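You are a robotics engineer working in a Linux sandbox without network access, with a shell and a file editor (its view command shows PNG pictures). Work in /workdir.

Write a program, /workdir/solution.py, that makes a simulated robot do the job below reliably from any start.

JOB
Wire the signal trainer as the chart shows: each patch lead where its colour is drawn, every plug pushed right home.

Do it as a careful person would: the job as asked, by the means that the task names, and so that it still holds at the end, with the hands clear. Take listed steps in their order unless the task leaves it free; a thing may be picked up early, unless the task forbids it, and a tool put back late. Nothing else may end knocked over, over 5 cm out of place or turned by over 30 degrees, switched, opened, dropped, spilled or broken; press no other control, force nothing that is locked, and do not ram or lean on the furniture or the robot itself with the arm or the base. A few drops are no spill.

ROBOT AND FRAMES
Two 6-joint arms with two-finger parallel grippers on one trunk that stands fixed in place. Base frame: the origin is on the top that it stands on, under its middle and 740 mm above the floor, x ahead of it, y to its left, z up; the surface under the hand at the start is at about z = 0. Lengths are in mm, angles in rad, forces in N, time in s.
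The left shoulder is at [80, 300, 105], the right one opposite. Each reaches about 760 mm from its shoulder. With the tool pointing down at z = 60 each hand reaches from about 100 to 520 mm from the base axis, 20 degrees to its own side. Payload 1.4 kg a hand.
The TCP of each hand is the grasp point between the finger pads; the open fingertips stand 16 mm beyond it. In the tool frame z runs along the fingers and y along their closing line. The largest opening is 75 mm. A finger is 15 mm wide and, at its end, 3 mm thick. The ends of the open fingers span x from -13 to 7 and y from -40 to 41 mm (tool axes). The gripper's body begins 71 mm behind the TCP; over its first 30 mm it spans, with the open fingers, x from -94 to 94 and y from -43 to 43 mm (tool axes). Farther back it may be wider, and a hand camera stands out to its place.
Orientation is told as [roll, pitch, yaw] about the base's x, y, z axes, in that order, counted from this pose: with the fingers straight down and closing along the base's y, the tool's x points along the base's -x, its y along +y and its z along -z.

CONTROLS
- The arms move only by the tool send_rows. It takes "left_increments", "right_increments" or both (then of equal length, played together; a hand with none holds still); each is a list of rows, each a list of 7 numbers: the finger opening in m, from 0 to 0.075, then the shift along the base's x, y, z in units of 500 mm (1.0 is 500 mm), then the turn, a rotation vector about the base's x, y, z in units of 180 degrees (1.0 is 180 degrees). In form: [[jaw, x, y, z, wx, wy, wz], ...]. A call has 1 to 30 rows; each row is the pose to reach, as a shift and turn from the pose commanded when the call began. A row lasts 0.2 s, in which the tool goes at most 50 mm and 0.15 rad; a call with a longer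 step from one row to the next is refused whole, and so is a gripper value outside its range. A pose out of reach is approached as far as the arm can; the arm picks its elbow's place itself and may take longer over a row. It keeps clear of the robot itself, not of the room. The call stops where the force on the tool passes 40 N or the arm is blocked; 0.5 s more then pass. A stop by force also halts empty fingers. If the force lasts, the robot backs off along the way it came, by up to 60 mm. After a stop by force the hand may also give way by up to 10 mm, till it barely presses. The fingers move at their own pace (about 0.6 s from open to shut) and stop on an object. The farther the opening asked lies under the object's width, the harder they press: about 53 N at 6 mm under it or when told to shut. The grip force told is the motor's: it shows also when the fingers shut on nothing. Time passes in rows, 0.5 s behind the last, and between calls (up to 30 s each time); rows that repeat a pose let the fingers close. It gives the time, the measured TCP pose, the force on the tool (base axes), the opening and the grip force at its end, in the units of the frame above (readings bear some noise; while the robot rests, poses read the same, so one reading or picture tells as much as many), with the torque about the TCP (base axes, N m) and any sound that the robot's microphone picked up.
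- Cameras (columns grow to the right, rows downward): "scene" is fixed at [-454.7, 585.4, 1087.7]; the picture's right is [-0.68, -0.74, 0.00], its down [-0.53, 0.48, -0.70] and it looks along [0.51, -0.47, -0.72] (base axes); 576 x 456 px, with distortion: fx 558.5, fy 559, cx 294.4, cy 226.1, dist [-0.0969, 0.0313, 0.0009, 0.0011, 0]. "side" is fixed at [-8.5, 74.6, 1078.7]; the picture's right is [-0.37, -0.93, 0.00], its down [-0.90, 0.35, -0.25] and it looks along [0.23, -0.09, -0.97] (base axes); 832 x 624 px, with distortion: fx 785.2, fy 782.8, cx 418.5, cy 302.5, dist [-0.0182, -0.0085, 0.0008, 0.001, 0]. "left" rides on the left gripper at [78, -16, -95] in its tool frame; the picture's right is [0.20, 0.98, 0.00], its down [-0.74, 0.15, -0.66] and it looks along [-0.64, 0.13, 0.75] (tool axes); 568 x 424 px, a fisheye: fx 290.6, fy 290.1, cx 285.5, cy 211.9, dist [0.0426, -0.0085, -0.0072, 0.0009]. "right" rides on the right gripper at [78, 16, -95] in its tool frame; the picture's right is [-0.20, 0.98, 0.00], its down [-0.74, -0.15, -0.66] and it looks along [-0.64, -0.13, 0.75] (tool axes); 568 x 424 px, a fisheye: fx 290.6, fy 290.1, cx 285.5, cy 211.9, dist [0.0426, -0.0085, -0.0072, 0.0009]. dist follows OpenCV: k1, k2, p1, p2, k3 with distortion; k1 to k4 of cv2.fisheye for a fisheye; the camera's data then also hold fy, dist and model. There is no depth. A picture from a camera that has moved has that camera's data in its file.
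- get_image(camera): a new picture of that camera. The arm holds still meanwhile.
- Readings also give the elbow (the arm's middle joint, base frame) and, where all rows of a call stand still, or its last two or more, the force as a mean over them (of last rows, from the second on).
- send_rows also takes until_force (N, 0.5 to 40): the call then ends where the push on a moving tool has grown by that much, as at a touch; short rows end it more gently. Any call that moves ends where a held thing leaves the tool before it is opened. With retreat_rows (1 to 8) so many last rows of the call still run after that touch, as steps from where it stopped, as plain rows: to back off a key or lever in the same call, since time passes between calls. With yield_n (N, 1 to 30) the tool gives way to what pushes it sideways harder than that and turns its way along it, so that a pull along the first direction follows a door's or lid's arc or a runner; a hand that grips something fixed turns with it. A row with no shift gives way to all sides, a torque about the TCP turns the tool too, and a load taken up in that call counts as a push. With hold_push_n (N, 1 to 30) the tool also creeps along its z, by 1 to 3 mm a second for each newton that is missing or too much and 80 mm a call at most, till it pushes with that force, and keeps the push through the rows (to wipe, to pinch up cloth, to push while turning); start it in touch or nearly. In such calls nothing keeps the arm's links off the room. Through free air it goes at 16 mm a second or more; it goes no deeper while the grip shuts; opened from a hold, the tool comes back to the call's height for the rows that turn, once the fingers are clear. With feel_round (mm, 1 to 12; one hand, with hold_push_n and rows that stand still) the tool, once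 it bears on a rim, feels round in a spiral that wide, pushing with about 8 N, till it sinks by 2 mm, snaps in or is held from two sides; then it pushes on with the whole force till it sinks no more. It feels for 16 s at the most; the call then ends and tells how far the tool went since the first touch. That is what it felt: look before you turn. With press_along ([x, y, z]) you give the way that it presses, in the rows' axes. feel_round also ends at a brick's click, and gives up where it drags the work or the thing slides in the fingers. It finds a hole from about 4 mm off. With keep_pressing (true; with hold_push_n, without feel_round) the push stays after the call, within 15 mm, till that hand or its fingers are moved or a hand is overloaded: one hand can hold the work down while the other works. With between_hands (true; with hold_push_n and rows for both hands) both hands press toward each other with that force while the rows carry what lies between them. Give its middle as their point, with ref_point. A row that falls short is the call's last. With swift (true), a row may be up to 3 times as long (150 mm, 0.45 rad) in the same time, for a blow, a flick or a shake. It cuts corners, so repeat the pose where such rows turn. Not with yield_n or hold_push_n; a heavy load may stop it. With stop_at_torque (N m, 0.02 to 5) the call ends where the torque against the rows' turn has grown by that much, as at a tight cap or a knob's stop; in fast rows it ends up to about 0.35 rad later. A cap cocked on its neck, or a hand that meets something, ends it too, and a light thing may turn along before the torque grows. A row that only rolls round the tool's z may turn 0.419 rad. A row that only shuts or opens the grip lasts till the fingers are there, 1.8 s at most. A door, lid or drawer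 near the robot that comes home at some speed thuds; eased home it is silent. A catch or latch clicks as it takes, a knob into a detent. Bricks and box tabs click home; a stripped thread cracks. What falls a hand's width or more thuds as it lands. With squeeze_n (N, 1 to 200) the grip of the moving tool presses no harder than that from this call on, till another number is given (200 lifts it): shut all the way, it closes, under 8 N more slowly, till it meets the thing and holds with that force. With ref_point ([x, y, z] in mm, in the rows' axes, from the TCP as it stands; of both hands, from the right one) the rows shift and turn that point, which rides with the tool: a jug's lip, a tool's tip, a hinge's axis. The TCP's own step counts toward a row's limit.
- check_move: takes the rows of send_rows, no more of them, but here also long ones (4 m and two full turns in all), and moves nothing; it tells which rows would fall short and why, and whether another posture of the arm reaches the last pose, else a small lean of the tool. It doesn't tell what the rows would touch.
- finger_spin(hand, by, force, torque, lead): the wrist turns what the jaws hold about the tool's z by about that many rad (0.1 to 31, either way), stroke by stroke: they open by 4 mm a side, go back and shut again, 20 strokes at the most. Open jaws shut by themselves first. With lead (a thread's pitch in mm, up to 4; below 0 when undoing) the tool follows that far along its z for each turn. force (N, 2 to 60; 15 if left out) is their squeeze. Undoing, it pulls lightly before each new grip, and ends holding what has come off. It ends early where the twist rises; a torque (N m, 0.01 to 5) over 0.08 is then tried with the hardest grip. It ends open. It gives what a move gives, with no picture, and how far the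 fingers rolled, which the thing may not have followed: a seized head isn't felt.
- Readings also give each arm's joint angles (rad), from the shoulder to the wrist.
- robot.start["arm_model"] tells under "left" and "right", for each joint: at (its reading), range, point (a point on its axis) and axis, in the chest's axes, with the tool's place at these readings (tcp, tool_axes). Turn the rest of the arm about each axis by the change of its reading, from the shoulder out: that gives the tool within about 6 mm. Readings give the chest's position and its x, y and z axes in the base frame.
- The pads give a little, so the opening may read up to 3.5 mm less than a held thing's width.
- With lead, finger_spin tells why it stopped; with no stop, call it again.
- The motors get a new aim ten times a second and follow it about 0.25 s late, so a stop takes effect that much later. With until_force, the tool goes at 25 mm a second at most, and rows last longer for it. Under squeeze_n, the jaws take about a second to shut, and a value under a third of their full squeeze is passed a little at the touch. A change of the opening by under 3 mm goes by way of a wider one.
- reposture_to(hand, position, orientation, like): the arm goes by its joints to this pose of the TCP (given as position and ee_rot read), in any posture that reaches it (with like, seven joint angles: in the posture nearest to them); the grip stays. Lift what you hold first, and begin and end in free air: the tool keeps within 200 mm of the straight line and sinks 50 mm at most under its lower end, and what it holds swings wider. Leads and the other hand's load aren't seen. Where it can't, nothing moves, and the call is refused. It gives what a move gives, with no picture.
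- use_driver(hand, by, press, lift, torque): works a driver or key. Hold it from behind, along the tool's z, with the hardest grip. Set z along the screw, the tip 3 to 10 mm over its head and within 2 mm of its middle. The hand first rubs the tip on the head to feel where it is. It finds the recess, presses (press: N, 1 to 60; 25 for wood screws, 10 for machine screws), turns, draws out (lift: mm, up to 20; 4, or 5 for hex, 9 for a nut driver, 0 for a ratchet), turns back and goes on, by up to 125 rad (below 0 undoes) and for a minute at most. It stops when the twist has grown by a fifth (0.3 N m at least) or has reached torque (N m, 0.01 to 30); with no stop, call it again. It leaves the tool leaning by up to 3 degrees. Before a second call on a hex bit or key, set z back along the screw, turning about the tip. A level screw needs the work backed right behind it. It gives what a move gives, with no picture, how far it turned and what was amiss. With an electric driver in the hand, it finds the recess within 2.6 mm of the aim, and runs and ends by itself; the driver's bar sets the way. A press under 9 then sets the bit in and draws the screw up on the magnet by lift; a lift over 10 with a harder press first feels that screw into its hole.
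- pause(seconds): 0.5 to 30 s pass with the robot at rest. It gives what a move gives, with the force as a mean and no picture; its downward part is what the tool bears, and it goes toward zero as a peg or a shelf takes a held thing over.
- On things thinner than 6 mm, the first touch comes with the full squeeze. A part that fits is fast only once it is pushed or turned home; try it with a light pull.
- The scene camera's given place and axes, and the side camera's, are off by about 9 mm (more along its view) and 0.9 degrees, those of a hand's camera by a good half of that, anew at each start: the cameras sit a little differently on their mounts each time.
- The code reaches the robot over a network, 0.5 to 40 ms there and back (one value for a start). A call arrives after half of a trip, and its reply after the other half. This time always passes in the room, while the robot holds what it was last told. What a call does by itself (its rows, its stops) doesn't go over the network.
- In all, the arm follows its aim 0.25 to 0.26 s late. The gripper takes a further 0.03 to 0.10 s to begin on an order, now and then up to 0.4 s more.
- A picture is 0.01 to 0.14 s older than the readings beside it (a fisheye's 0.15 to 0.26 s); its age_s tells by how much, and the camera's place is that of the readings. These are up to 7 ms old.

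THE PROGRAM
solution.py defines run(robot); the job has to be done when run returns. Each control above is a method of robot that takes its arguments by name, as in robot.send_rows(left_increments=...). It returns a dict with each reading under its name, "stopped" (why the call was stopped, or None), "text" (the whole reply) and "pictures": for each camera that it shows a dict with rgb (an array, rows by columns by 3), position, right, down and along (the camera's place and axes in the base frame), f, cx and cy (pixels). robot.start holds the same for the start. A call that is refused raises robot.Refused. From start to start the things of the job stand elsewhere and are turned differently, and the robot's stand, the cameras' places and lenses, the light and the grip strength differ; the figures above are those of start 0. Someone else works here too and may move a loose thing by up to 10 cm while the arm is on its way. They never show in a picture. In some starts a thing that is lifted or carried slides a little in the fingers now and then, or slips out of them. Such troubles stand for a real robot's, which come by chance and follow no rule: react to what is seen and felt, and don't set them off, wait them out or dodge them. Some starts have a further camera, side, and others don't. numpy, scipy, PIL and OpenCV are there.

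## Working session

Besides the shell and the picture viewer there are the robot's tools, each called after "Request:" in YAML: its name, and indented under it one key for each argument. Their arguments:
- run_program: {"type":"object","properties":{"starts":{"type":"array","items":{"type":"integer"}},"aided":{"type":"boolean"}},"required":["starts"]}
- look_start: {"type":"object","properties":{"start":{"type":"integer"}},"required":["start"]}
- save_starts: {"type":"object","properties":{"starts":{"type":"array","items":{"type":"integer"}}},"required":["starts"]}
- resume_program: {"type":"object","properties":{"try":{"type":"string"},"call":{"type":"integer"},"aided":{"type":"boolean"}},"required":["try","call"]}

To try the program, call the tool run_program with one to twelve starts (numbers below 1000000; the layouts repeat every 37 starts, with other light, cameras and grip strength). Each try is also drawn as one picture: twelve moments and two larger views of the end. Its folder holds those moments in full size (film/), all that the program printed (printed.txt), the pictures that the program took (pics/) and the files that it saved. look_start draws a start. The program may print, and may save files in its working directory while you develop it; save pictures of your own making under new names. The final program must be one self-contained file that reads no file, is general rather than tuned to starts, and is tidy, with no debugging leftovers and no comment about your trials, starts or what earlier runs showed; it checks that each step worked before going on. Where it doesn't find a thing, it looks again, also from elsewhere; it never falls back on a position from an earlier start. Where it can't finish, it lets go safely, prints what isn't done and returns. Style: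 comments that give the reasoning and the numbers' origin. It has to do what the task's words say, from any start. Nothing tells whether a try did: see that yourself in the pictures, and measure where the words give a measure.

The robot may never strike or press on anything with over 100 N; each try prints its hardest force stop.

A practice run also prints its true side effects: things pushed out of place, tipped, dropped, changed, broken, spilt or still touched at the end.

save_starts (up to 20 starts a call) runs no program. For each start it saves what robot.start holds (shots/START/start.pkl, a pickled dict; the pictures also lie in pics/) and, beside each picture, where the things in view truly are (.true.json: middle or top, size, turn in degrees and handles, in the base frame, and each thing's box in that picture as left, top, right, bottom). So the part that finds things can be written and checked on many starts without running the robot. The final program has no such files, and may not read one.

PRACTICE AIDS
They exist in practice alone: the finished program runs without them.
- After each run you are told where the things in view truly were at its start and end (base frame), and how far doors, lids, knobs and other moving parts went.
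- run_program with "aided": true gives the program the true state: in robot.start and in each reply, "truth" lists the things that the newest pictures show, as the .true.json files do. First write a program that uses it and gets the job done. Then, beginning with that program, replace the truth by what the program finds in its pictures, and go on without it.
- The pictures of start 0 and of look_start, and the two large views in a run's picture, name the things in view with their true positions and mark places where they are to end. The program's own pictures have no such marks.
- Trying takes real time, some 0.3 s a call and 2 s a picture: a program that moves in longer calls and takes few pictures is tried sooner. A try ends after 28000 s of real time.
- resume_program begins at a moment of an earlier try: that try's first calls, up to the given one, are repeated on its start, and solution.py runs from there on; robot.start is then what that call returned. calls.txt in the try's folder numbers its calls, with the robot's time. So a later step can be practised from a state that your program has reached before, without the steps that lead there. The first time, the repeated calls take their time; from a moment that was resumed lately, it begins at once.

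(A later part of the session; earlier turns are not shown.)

```bash
cd /workdir && ls && wc -l src/*.py && cat src/a_geom.py && cat dev.py && cat build.py && cat solution.py && cat res.sh
```

```text
__pycache__
arm.py
ba.py
build.py
crops.sh
dev.py
e50.py
e51.py
e52.py
e53.py
e54.py
e55.py
ed1.py
firsts.pkl
hm.py
homes.pkl
hovers.pkl
last.sh
lastpics.sh
lib.py
log.sh
mock.py
mont.py
old034
old036
old037
panel.py
pf.py
pics
po.py
pv.py
pz.py
res.sh
runs
seatfits.pkl
seats.pkl
seg.sh
shots
sm.py
solution.py
src
src_033
start0
t1.py
t10.py
t11.py
t12.py
t13.py
t14.py
t15.py
t16.py
t17.py
t18.py
t19.py
t2.py
t20.py
t21.py
t22.py
t23.py
t24.py
t25.py
t26.py
t27.py
t28.py
t29.py
t3.py
t30.py
t31.py
t32.py
t33.py
t34.py
t35.py
t36.py
t37.py
t38.py
t39.py
t4.py
t40.py
t41.py
t42.py
t43.py
t44.py
t45.py
t46.py
t47.py
t48.py
t49.py
t5.py
t50.py
t51.py
t6.py
t7.py
t8.py
t9.py
tr.py
v
vw.py
   224 src/a_geom.py
   182 src/b_arm.py
   162 src/c_panel.py
   215 src/d_plug.py
   378 src/e_bench.py
    85 src/f_chart.py
   309 src/g_setup.py
   815 src/h_job.py
  2370 total
import collections
import contextlib
import copy
import itertools

import cv2
import numpy as np
from scipy import ndimage
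from scipy.optimize import least_squares
from scipy.spatial.transform import Rotation

UP = np.array([0., 0., 1.])
DOWN = np.diag([-1., 1., -1.])      # tool axes at roll = pitch = yaw = 0
DEG = np.pi / 180


# ---------------------------------------------------------------- geometry

def turn(axis, angle):
    """Rotation matrices about base axis 0, 1 or 2, for any array of angles."""
    angle = np.asarray(angle, float)
    i, j = (axis + 1) % 3, (axis + 2) % 3
    R = np.zeros(angle.shape + (3, 3))
    R[..., axis, axis] = 1
    R[..., i, i] = R[..., j, j] = np.cos(angle)
    R[..., j, i] = np.sin(angle)
    R[..., i, j] = -np.sin(angle)
    return R


def exp_rot(v):
    return Rotation.from_rotvec(v).as_matrix()


def log_rot(R):
    return Rotation.from_matrix(R).as_rotvec()


def inv(R):
    return np.swapaxes(R, -1, -2)


def apply(R, v):
    return (R @ np.asarray(v, float)[..., None])[..., 0]


def vec(*parts):
    return np.stack(np.broadcast_arrays(*parts), -1).astype(float)


def norm(v):
    return np.linalg.norm(v, axis=-1)


def unit(v):
    return v / (norm(v)[..., None] + 1e-12)


def heading(angle):
    return vec(np.cos(angle), np.sin(angle), 0)


def bearing(v):
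    return np.arctan2(v[..., 1], v[..., 0])


def wrap(angle):
    return (angle + np.pi) % (2 * np.pi) - np.pi


def combos(*axes):
    """Every combination of the given values, as one flat array for each axis."""
    return [a.ravel() for a in np.meshgrid(*axes, indexing='ij')]


def tool_axes(side, tilt):
    """Tool with its camera side toward the bearing `side`; tilt > 0 lifts that side."""
    return turn(2, np.asarray(side) + np.pi) @ turn(1, tilt) @ DOWN


class Kinematics:
    """Closed-form model of an arm: a yaw joint, three parallel pitch joints, two wrist joints."""
    USED = [0, 1, 3, 4, 5, 6]           # the third of the seven listed joints is fixed

    def __init__(self, start, hand):
        model, chest = start['arm_model'][hand], np.array(start['chest position'])
        at, self.range, points, axes = (np.array(model[k], float)[self.USED]
                                        for k in ('at', 'range', 'point', 'axis'))
        self.range[0] = np.sort(self.range[0] * np.sign(axes[0, 2]))    # the left yaw reads mirrored
        self.range[2, 0] = max(self.range[2, 0], .6)                    # a nearly stretched arm is limp
        # Turn the model to the posture with the upper arm upright and the tool straight down.
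        chain = np.vstack([points, model['tcp']]) + chest
        change = np.array([0, 0, 1, 1, 1, 0]) * np.pi / 2 - at
        for i in range(5, -1, -1):
            chain[i + 1:] = (chain[i + 1:] - chain[i]) @ exp_rot(unit(axes[i]) * change[i]).T + chain[i]
        self.base = chain[0] * [1, 1, 0]
        wrist = vec(chain[5, 0], self.base[1], chain[4, 2])
        self.wrist = DOWN @ (wrist - chain[6])
        # Links in the arm's plane, as complex numbers (outward + i * up).
        self.links = np.diff(np.vstack([self.base, chain[1:4], wrist]) @ [1, 0, 1j])

    def plane(self, q):
        pitch = np.cumsum(q[..., :4] * [0, 1, 1, 1], -1) - np.array([0, 0, .5, 1]) * np.pi
        return np.cumsum(self.links * np.exp(-1j * pitch), -1), pitch[..., 3]

    def joints(self, q):
        """Places of shoulder, elbow, wrist pitch joint and wrist centre."""
        c = self.plane(q)[0]
        return self.base + c.real[..., None] * heading(q[..., :1]) + c.imag[..., None] * UP

    def forward(self, q):
        R = (turn(2, q[..., 0]) @ turn(1, self.plane(q)[1]) @ turn(0, np.pi / 2 - q[..., 4])
             @ turn(2, -q[..., 5]) @ DOWN)
        return self.joints(q)[..., 3, :] - R @ self.wrist, R

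    def inverse(self, p, R):
        w = p + R @ self.wrist - self.base
        yaw = bearing(w)
        M = turn(2, -yaw) @ R @ DOWN
        pitch = np.arctan2(M[..., 0, 2], M[..., 2, 2])
        shoulder, upper, fore, last = self.links
        c = np.hypot(w[..., 0], w[..., 1]) + 1j * w[..., 2] - shoulder - last * np.exp(-1j * pitch)
        bend = np.arccos(np.clip((abs(c) ** 2 - abs(upper) ** 2 - abs(fore) ** 2)
                                 / (2 * abs(upper * fore)), -1, 1))
        lean = np.angle((abs(upper) + abs(fore) * np.exp(-1j * bend)) * upper / c)
        elbow = bend + np.angle(fore / upper) + np.pi / 2
        return vec(yaw, lean, elbow, pitch + np.pi - lean - elbow,
                   np.pi / 2 + np.arcsin(np.clip(M[..., 1, 2], -1, 1)),
                   -np.arctan2(M[..., 1, 0], M[..., 1, 1]))

    def margin(self, q):
        """Distance (rad) to the nearest joint limit."""
        return np.minimum(q - self.range[:, 0], self.range[:, 1] - q).min(-1)

    def limited(self, q):
        return np.clip(q, self.range[:, 0] + .03, self.range[:, 1] - .03)

    def jacobian(self, q, point):
        """Motion (m/rad) of a point of the tool for each joint."""
        p, R = self.forward(q + 1e-4 * np.eye(7, 6))
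        moved = p + R @ point
        return (moved[:6] - moved[6]).T * 10

    def gravity(self, q):
        """Rough weight torques (N m), from lumped masses (kg) along a light arm."""
        def energy(q):
            z = self.plane(q)[0].imag
            p, R = self.forward(q)
            return (z @ [.75, 1.25, .95, .4] + .7 * (p + R @ [-40, 0, -110])[..., 2]) * 9.81e-3
        e = energy(q[..., None, :] + 1e-4 * np.eye(7, 6))
        return (e[..., 6:] - e[..., :6]) / 1e-4


class View:
    """A picture with its lens and its place; the columns of R are right, down and along."""

    def __init__(self, picture, t=None, R=None):
        self.picture, self.rgb = picture, picture['rgb']
        self.t = np.array(picture['position'], float) if t is None else t
        self.R = R if R is not None else Rotation.from_matrix(
            np.array([picture[k] for k in ('right', 'down', 'along')]).T).as_matrix()
        self.focal = np.array([picture['f'], picture.get('fy', picture['f'])])
        self.centre = np.array([picture['cx'], picture['cy']])
        self.dist = np.array(picture.get('dist', np.zeros(5)), float)
        self.fisheye = picture.get('model') == 'fisheye'

    def at(self, t, R):
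        view = copy.copy(self)
        view.t, view.R = t, R
        return view

    def within(self, t, R):
        """The same view, told in the frame that stands at (t, R)."""
        return self.at(R.T @ (self.t - t), R.T @ self.R)

    def lens(self, c):
        """Pixels of points in camera axes; points far outside the lens's field land off the picture."""
        x, y, z = c[..., 0], c[..., 1], c[..., 2]
        r = np.hypot(x, y) + 1e-9
        angle = np.arctan2(r, z)
        if self.fisheye:
            gain = angle * np.polyval(np.r_[self.dist[3::-1], 1], angle * angle) / r
            flat = np.where((angle < 1.25)[..., None], c[..., :2] * gain[..., None], 9)
        else:
            k1, k2, p1, p2, k3 = self.dist
            x, y = x / np.maximum(z, 1), y / np.maximum(z, 1)
            r2 = x * x + y * y
            gain = 1 + r2 * (k1 + r2 * (k2 + r2 * k3))
            flat = np.where((angle < .85)[..., None],
                            vec(x * gain + 2 * p1 * x * y + p2 * (r2 + 2 * x * x),
                                y * gain + 2 * p2 * x * y + p1 * (r2 + 2 * y * y)), 9)
        return flat * self.focal + self.centre

    def project(self, points):
        return self.lens((points - self.t) @ self.R)

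    def ray(self, uv):
        flat = (np.asarray(uv, float) - self.centre) / self.focal
        if self.fisheye:
            angle = r = norm(flat)
            for _ in range(8):
                angle = r / np.polyval(np.r_[self.dist[3::-1], 1], np.minimum(angle, 1.25) ** 2)
            c = np.concatenate([unit(flat) * np.sin(angle)[..., None], np.cos(angle)[..., None]], -1)
        else:
            flat = cv2.undistortPoints(flat.reshape(-1, 1, 2), np.eye(3), self.dist).reshape(flat.shape)
            c = unit(vec(flat[..., 0], flat[..., 1], 1))
        return c @ self.R.T

    def on_plane(self, uv, z):
        ray = self.ray(uv)
        return self.t + ray * (z - self.t[2]) / ray[..., 2:]


def sample(image, uv):
    """Bilinear values of an image at any array of pixels; 0 outside."""
    flat = uv.reshape(-1, 2).astype(np.float32)
    n = len(flat)
    flat = np.pad(flat, ((0, -n % 1024), (0, 0))).reshape(-1, 1024, 2)
    values = cv2.remap(image, flat, None, cv2.INTER_LINEAR)
    return values.reshape((-1,) + image.shape[2:])[:n].reshape(uv.shape[:-1] + image.shape[2:])


def grid(x0, x1, y0, y1, step, z=0.):
    return vec(np.arange(x0, x1, step)[:, None], np.arange(y0, y1, step), z)
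import glob,pickle,os,json,time
for _f in sorted(glob.glob('/workdir/src/*.py')): exec(compile(open(_f).read(),_f,'exec'))
np.set_printoptions(precision=1,suppress=True,linewidth=170)
from mont import mont
class Fake:
    def __init__(s,start): s.start=start
def draw_box(im,view,m,A,k=1,o=(0,0),col=(255,0,255)):
    P=lambda p:tuple(np.round(((view.project(m+A@np.array(p,float))-o+.5)*k-.5)*16).astype(int).tolist())
    for a in(-1,1):
        for b in(-1,1):
            for p,q in(((-13,6*a,6*b),(13,6*a,6*b)),((13*a,-6,6*b),(13*a,6,6*b)),((13*a,6*b,-6),(13*a,6*b,6))): cv2.line(im,P(p),P(q),col,1,cv2.LINE_AA,4)
    cv2.circle(im,P((TIP,0,0)),24,col,-1,cv2.LINE_AA,4)
def crop(view,uv,k=3,r=45):
    o=np.round(uv).astype(int)-r; im=cv2.warpAffine(view.rgb,np.array([[1.,0,-o[0]],[0,1,-o[1]]]),(2*r,2*r)); return cv2.resize(im,None,fx=k,fy=k,interpolation=cv2.INTER_CUBIC),o
def crop_box(view,m,A,k=3,r=45):
    im,o=crop(view,view.project(m+A[:,0]*6),k,r); draw_box(im,view,m,A,k,o); return im[...,::-1]
class Counted:
    """counts calls so that checkpoints can be resumed"""
    def __init__(s,robot,n=0): s._r=robot; s.n=n; s.start=robot.start; s.Refused=robot.Refused; s.truth=None; s.t=0
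    def __getattr__(s,k):
        f=getattr(s._r,k)
        def g(**kw):
            s.n+=1; t0=time.time(); r=f(**kw); DBG.spent[int(k=='get_image')]+=time.time()-t0
            if 'truth' in r and r['truth']: s.truth=r['truth']
            s.t=r.get('time',s.t)
            if r.get('stopped'): DBG.say('   STOP',r['stopped'][:80])
            for key in r:
                if 'sound' in key or 'heard' in key or 'reach' in key: DBG.say('   ',key,str(r[key])[:90])
            return r
        return g
def slim(v):
    w=copy.copy(v); w.picture=None; w.hand=v.arm.hand; w.white=v.arm.white; w.cam=v.arm.camera(); w.arm=None; w.sight=None; w.rgb=cv2.imencode('.png',v.rgb)[1]; return w
def unslim(w):
    v=copy.copy(w); v.rgb=cv2.imdecode(w.rgb,1)
    class A: white=w.white; camera=staticmethod(lambda:w.cam)
    v.arm=A; v.sight=open_sight(v); return v
class DBG:
    robot=None; read=[]; gauge={}; spent=np.zeros(2); t0=time.time()
    @staticmethod
    def begin(robot): DBG.robot=Counted(robot); return DBG.robot
    @staticmethod
    def say(*a):
        if DBG.robot: print(f'[{DBG.robot.n}]',*[round(float(x),2) if isinstance(x,(float,np.floating)) else x for x in a],file=open('log.txt','a'),flush=True)
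    @staticmethod
    def record(*a):
        if DBG.robot: pickle.dump((DBG.robot.n,)+a,open('data.pkl','ab'))
    @staticmethod
    def look(W,v):
        v.call=DBG.robot.n; v.truth=DBG.robot.truth; DBG.record('view',slim(v),W.bench.t,W.bench.yaw,W.bench.chart,dict(W.bench.seated))
    @staticmethod
    def check(W,tag):
        if W.robot.t>CAP or open('log.txt').read().count('] BUG')>2 or W.robot.t>600 and not W.bench.seated: DBG.say('== CAP',len(W.bench.seated)); raise Cap()
        r=W.robot; W.robot=None; keep=W.recent; W.recent=collections.deque(maxlen=10)
        for a in W.arms: a.robot=None
        import gzip
        pickle.dump((W,r.n),gzip.open(f'ck_{r.n}.pkl','wb',1)); DBG.say('CHECKPOINT',tag,'t',r.t,'wall',time.time()-DBG.t0,'moves,pics',DBG.spent,'cpu',time.process_time()); W.robot=r; W.recent=keep
        for a in W.arms: a.robot=r
    @staticmethod
    def load(robot,f):
        import gzip
        W,n=pickle.load(gzip.open(f,'rb')); DBG.robot=W.robot=Counted(robot,n)
        for a in W.arms: a.robot=W.robot
        return upgrade(W)
    @staticmethod
    def plug(colour,near):
        T=[t for t in DBG.robot.truth or [] if t['name']==colour+' banana plug']
        if T: t=min(T,key=lambda t:norm(near-t['centre'])); return np.array(t['centre']),t['tilt'],t['yaw']
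    @staticmethod
    def plugs(W,view,colour,found):
        if not DBG.robot or view.t is None: return
        fresh=getattr(view,'call',-1)==DBG.robot.n
        if fresh: DBG.say('plugs',colour,*[show(W,f) for f in found if f[0]>.35])
        for i,(q,x,sure,*_) in enumerate(found):
            q=[q]
            if fresh and q[0]>.4: cv2.imwrite(f'close_{DBG.robot.n:03d}_{i}.png',crop_box(view,x[:3],plug_axes(x),2,55))
            t=DBG.plug(colour,x[:3]) if fresh and q[0]>.75 else None
            if t and norm(t[0]-x[:3])<30: DBG.gauge[view.arm.hand]=(x[:3]+4.5*plug_axes(x)[:,0]-t[0])*[1,1,0]
    @staticmethod
    def snap(W,arm):
        arm.send([arm.q+arm.lag],touching=True,hold=0) if 0 else None
        v=W.look(arm); DBG.say('snap')
    @staticmethod
    def box(view,pose,tag):
        if DBG.robot: cv2.imwrite(f'{tag}_{DBG.robot.n:03d}.png',crop_box(view,pose[:3],plug_axes(pose),2,55))
    @staticmethod
    def outside(W):
        for k in ('side','scene'):
            if k in W.robot.start['pictures']: W.robot.get_image(camera=k)
        DBG.say('outside')
    shots=0
    @staticmethod
    def snag(W,arm,left,legs):
        DBG.say('== SNAG',left,legs,arm.stopped or '',((abs(arm.aim-arm.q)-PLAY)*1e3).round(),'tcp',W.bench.local(arm.pose[0]).round(),'F',arm.force)
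        if DBG.shots<8: DBG.shots+=1; DBG.outside(W)
    @staticmethod
    def setback(W,e):
        if not isinstance(e,Setback): DBG.say('BUG',traceback.format_exc()[-900:])
        DBG.say('SETBACK',e); DBG.outside(W)
    @staticmethod
    def stuck(W,arm,mouth):
        v=W.look(arm); t=DBG.plug(W.colour,mouth); DBG.say('STUCK',t and (t[0][2],t[1]))
        cv2.imwrite(f'stuck_{DBG.robot.n:03d}.png',crop(v,v.project(mouth+8*UP),2,60)[0][...,::-1])
    @staticmethod
    def grip(W,arm):
        v=W.look(arm); T=true_grip(arm,W.colour,arm.held[3]); F=lambda g:'%s %.0f'%(g[:3],g[3]/DEG)
        DBG.say('taken',F(arm.held),*(['truth',F(T)] if T is not None else [])); DBG.record('taken',W.colour,arm.held,T)
    @staticmethod
    def held(W,arm,view,colour,before,lens,sc):
        g=arm.held; T=true_grip(arm,colour,g[3])
        F=lambda g:'%s %.0f'%(g[:3],g[3]/DEG)
        DBG.say('held',F(before),'->',F(g),'sc %.0f far %.0f@%.0f'%sc,'w',arm.width,*(['truth',F(T)] if T is not None else []))
        DBG.record('held',colour,before,g,T)
        cv2.imwrite(f'held_{DBG.robot.n:03d}.png',crop_box(lens,*held_plug(g),2,55))
    @staticmethod
    def sight(W,view,loc,socket,mouth):
        arm=view.arm; t,M=arm.camera(); R=loc.R@M.T; p=loc.t-R@t; tip=p+R@(PAD if arm.held is None else held_tip(arm.held))
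        DBG.say('sight',socket,'tip-hole',tip-SOCKETS[socket],'mouth-kin',mouth-W.bench.world(SOCKETS[socket]))
    @staticmethod
    def home(W,arm,colour,socket):
        if not DBG.robot.truth: return
        v=W.look(arm); loc=W.print.register(v.within(W.bench.t,W.bench.R))
        if loc is None: DBG.say('home: no print'); return
        t,M=arm.camera(); R=loc.R@M.T; p=loc.t-R@t; u=-UP@R; m=(SOCKETS[socket]+13*UP-p)@R; g=np.r_[m,np.arctan2(u[0],u[2])]
        DBG.say('HOME grip',m,round(g[3]/DEG),'side',round(u[1]/DEG),'tip err',held_tip(arm.held)-m-TIP*u)
        DBG.record('home',colour,g)
        cv2.imwrite(f'home_{DBG.robot.n:03d}.png',crop_box(v.at(t,M),*held_plug(g),2,55))
def true_grip(arm,colour,near=0.):
    p,R=arm.pose; t=DBG.plug(colour,p); G=DBG.gauge.get(arm.hand)
    if t is None or G is None or norm(t[0]+G-p)>50: return None
    s=np.arange(-120,120,.25)*DEG; u=vec(np.sin(s),0,np.cos(s))@R.T; e=abs(np.degrees(np.arccos(-u[:,2]))-t[1])+.02*abs(s-near)/DEG
    i=e.argmin(); m=(t[0]+G-4.5*u[i]-p)@R
    return np.r_[m,s[i]]
def records(run):
    f=open(run+'/data.pkl','rb'); out=[]
    while True:
        try: out.append(pickle.load(f))
        except EOFError: return out
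def show(W,f):
    q,x,sure,*_=f; return 'q%.2f%s %s %.0f'%(q,'!'*bool(sure),W.bench.local(x[:3]).round().astype(int),wrap(x[3]-W.bench.yaw)/DEG)+(' d%.0f r%.0f'%tuple(x[4:]/DEG) if abs(x[4:]).max()>.08 else '')
def load_ck(f):
    import gzip
    W=pickle.load(gzip.open(f,'rb'))[0]
    for a in W.arms: a.tether=None
    return upgrade(W)
Sighting.__new__.__defaults__=(0.,None)
Plan.__new__=staticmethod(lambda c,*a:tuple.__new__(c,a[:7]))

CAP=1900
class Cap(BaseException): pass
_run=run
def run(robot):
    try: _run(robot)
    except Cap: pass
import traceback
def _guard(f):
    def g(self,*a):
        try: return f(self,*a)
        except (Setback,LookupError,ValueError): raise
        except Exception:
            DBG.say('BUG',traceback.format_exc()[-900:]); raise Setback('bug')
    return g
for _n in ('connect','rehang','reseat','examine','locate_trainer'): setattr(Job,_n,_guard(getattr(Job,_n)))
def upgrade(W):
    b=W.bench
    if not hasattr(W,'tried'):
        W.tried=collections.defaultdict(list); W.tangled=set(); W.proud=None; W.taken=None; W.recent=collections.deque(maxlen=10); W.shaken=False
        b.twists={}; W.edges=[(vec(e[0],e[1],0),e[2]) for e in b.edges]; W.place_trainer(*b.t[:2],b.yaw)
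        for a in W.arms: a.kin.range[2,0]=.6
    return W
import glob,sys
def source(): return ''.join(open(f).read() for f in sorted(glob.glob('/workdir/src/*.py')))
if __name__=='__main__': open('/workdir/solution.py','w').write(source())
import sys
sys.path.insert(0,'/workdir')
from dev import *
#!/bin/bash
# usage: res.sh run call [python lines]   (no args: whole run)
if [ -z "$1" ]; then printf "import sys\nsys.path.insert(0,'/workdir')\nfrom dev import *\n" > /workdir/solution.py; exit; fi
cat > /workdir/solution.py <<F
import sys
sys.path.insert(0,'/workdir')
from dev import *
def run(robot):
    W=DBG.load(robot,'/workdir/runs/$1/ck_$2.pkl')
    for a in W.arms: a.tether=None
    ${3:-W.connect_all()}
F
```

```bash
cd /workdir && cat src/b_arm.py
```

```text
# ---------------------------------------------------------------- one arm

STIFFNESS = np.array([80., 80., 80., 10., 10., 10.])        # of the joint servos, N m/rad
PLAY = np.array([9., 15., 15., 14., 14., 12.]) * 1e-3       # friction torque over stiffness, rad
# What is calibrated, as (usual value, spread): joint zeros (rad), sag under weight (rad/N m),
# backlash of the gears (rad), the camera's shift (mm) and turn (rad) on its mount, and the
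# lean of the arm's base (rad).
USUAL, SPREAD = np.array(
    [(0, .015), (0, .01), (0, .01), (0, .035), (0, .035), (0, .035)]
    + [(0, 1e-9), (.0005, .001), (.0005, .001), (.004, .004), (0, .003), (0, 1e-9)]
    + [(.0025, .002), (.0005, .001), (.0005, .001), (.0005, .001), (.001, .002), (.001, .002)]
    + [(0, 5)] * 3 + [(0, .007)] * 3 + [(0, .006)] * 2).T


class Arm:
    """Moves one arm in calibrated coordinates.

    A joint stays put until its aim is PLAY ahead of it, so every aim is given that lead in
    the direction in which the joint has to go. `lag` is the aim's present lead.
    """

    def __init__(self, robot, hand):
        self.robot, self.hand = robot, hand
        self.kin = Kinematics(robot.start, hand)
        self.errors = USUAL.copy()
        self.lag = np.zeros(6)
        self.jaw = robot.start[hand + '_width']
        self.white = np.ones(3)
        self.held = self.tether = None  # the grip on the plug in hand, and its cable
        self.sounds = ''
        self.mount = View(robot.start['pictures'][hand]).within(*self.read_pose(robot.start))
        self.note(robot.start)

    def read_pose(self, reply):
        return (np.array(reply[self.hand + '_position'], float),
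                Rotation.from_euler('xyz', reply[self.hand + '_ee_rot']).as_matrix() @ DOWN)

    def note(self, reply):
        self.reply = reply
        self.sounds += str(reply.get('heard') or '')
        self.q = self.kin.inverse(*self.read_pose(reply))
        self.width = reply[self.hand + '_width']
        self.force = np.array(reply[self.hand + '_force'])
        self.squeeze = reply[self.hand + '_finger_force']

    def bend(self, q, lag=0., errors=None):
        """True joint angles less the motors' angles."""
        errors = self.errors if errors is None else errors
        return errors[:6] + errors[6:12] * self.kin.gravity(q) - errors[12:18] * np.clip(lag / PLAY, -1, 1)

    def place(self, q, lag=0., errors=None):
        """Where the tool truly is at the motor angles q."""
        errors = self.errors if errors is None else errors
        p, R = self.kin.forward(q + self.bend(q, lag, errors))
        lean = exp_rot(np.r_[errors[24:], 0])
        return (p - self.kin.base) @ lean.T + self.kin.base, lean @ R

    @property
    def pose(self):
        return self.place(self.q, self.lag)

    def solve(self, p, R, lag=0.):
        lean = exp_rot(np.r_[self.errors[24:], 0])
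        q = self.kin.inverse((p - self.kin.base) @ lean + self.kin.base, lean.T @ R)
        return q - self.bend(q - self.errors[:6], lag)

    def reach(self, p, R):
        """Motor angles for these places of the TCP. High up the wrist cannot keep the tool's tilt,
        which then gives way about the fingertips, no more than it must."""
        axis = np.cross(heading(bearing(p - self.kin.base)), UP)
        q = self.solve(p[:, None], exp_rot(np.arange(0, 76, 3)[:, None] * DEG * axis[:, None]) @ R[..., None, :, :])
        return self.kin.limited(q[np.arange(len(p)), (q[..., 3] < self.kin.range[3, 1] - .04).argmax(1)])

    def camera(self, errors=None):
        """The camera's calibrated place in the tool frame."""
        errors = self.errors if errors is None else errors
        return self.mount.t + errors[18:21], exp_rot(errors[21:24]) @ self.mount.R

    def view(self, picture, q, lag):
        (p, R), (t, M) = self.place(q, lag), self.camera()
        view = View(picture, p + R @ t, R @ M)
        view.arm, view.q, view.lag, view.width = self, q, lag, self.width
        return view

    def look(self):
        picture = self.robot.get_image(camera=self.hand)['pictures'][self.hand]
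        return self.view(picture, self.q.copy(), self.lag.copy())

    def send(self, aims, hold=1, touching=False, **options):
        """Plays joint aims as rows; returns why the call was stopped, if it was."""
        before, aims = self.q, np.array([self.q + self.lag, *aims, *[aims[-1]] * hold])
        p, R = self.kin.forward(aims)
        rows = np.c_[np.full(len(aims) - 1, self.jaw / 1000), (p[1:] - p[0]) / 500,
                     log_rot(R[1:] @ R[0].T) / np.pi]
        self.note(self.robot.send_rows(**{self.hand + '_increments': rows.tolist()}, **options))
        self.aim, self.lag = aims[-1], aims[-1] - self.q
        self.stopped = self.reply['stopped'] or 'out of reach' in self.reply['text'] and abs(self.lag).max() > .1 and 'out of reach'
        if self.tether:
            self.tether = self.tether.after(self.q[None] if self.stopped else aims)
        if self.stopped:
            self.lag = np.zeros(6)          # a stop sets the aim to where the arm is
        elif not touching:
            # A joint that has travelled trails by its whole play, whatever was believed before.
            last = aims[-1] - aims[-2 - hold]
            travelled = (abs(self.q - before) > .02) & (abs(last) > .004)
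            self.lag = np.where(travelled, PLAY * np.sign(last), np.clip(self.lag, -PLAY, PLAY))
        return self.stopped

    def held_back(self, bend):
        """Whether something bends the wrist by that many rad or pulls the hand aside, once it has settled."""
        aim = self.aim
        for attempt in range(2):
            strain = abs(aim - self.q) - PLAY
            if strain[3:].max() < bend and strain[:3].max() < .12 and norm(self.force[:2]) < 17:
                return False
            self.lag = aim - self.q
            if not attempt:
                self.send([aim], touching=True)
        return True

    def play(self, aims, step=35., hold=1, **options):
        """Sends aims in rows of at most `step` mm and 0.11 rad, in as many calls as it takes."""
        for _ in range(12):
            rows, last = [], self.q + self.lag
            for aim in aims:
                p, R = self.kin.forward(np.linspace(last, aim, 9))
                n = int(8 * max(norm(np.diff(p, axis=0)).max() / step,
                                norm(log_rot(R[1:] @ inv(R[:-1]))).max() / .11)) + 1
                rows += list(np.linspace(last, aim, n + 1)[1:])
                last = aim
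            if len(rows) + hold <= 30:
                return self.send(rows, hold=hold, **options)
            if self.send(rows[:25], hold=0, **options):
                return self.stopped
            aims = rows[25:]
        return 'the arm does not follow'

    def follow(self, path, **options):
        """Takes the joints through the given motor angles."""
        q, lag, aims = self.q, self.lag, []
        for goal in path:
            moves = abs(goal - q) > .0015
            q, lag = np.where(moves, goal, q), np.where(moves, PLAY * np.sign(goal - q), lag)
            aims.append(q + lag)
        return self.play(aims, **options)

    def straight(self, p, R=None, pitch=12.):
        """Motor angles along the straight way to a pose."""
        p0, R0 = self.pose
        w = np.zeros(3) if R is None else log_rot(R @ R0.T)
        part = np.linspace(0, 1, int(max(norm(p - p0) / pitch, norm(w) / .09)) + 2)[1:, None]
        return self.solve(p0 + part * (p - p0), exp_rot(part * w) @ R0, self.lag)

    def glide(self, p, R=None, **options):
        return self.follow(self.straight(p, R), **options)

    def pushing(self, p, R, force, point):
        """The aim at which the soft joints hold a pose while the tool's `point` exerts `force`."""
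        q = self.solve(p, R)
        return q + self.kin.jacobian(q, point).T @ force / STIFFNESS

    def grip(self, opening, **options):
        self.jaw = opening
        return self.send([self.q + self.lag], hold=0, touching=True, **options)

    def align(self, point, goal):
        """Turns the wrist until the shoulder alone can lower the tool's `point` onto `goal`.

        The large joints stick and slip by 2 to 4 mm at the tool, the wrist by less than 1 mm if it
        always comes slowly from the same side. Returns the joints' remaining changes.
        """
        wrist, used = np.array([0, 0, 0, 1, 1, 0]), [1, 3, 4]
        for attempt in range(6):
            (p, R), change = self.pose, np.zeros(6)
            change[used] = np.linalg.solve(self.kin.jacobian(self.q, point)[:, used] * 1e3, goal - p - R @ point)
            if attempt == 5 or attempt and norm(change * wrist) < .003:
                return change
            lead = self.lag if attempt else np.where(wrist, PLAY, self.lag)
            aim = self.q + lead + change * wrist
            self.send([aim - back * wrist for back in (.06, .06, .04, .025, .018, .012, .008, .004, 0)], touching=True)
```

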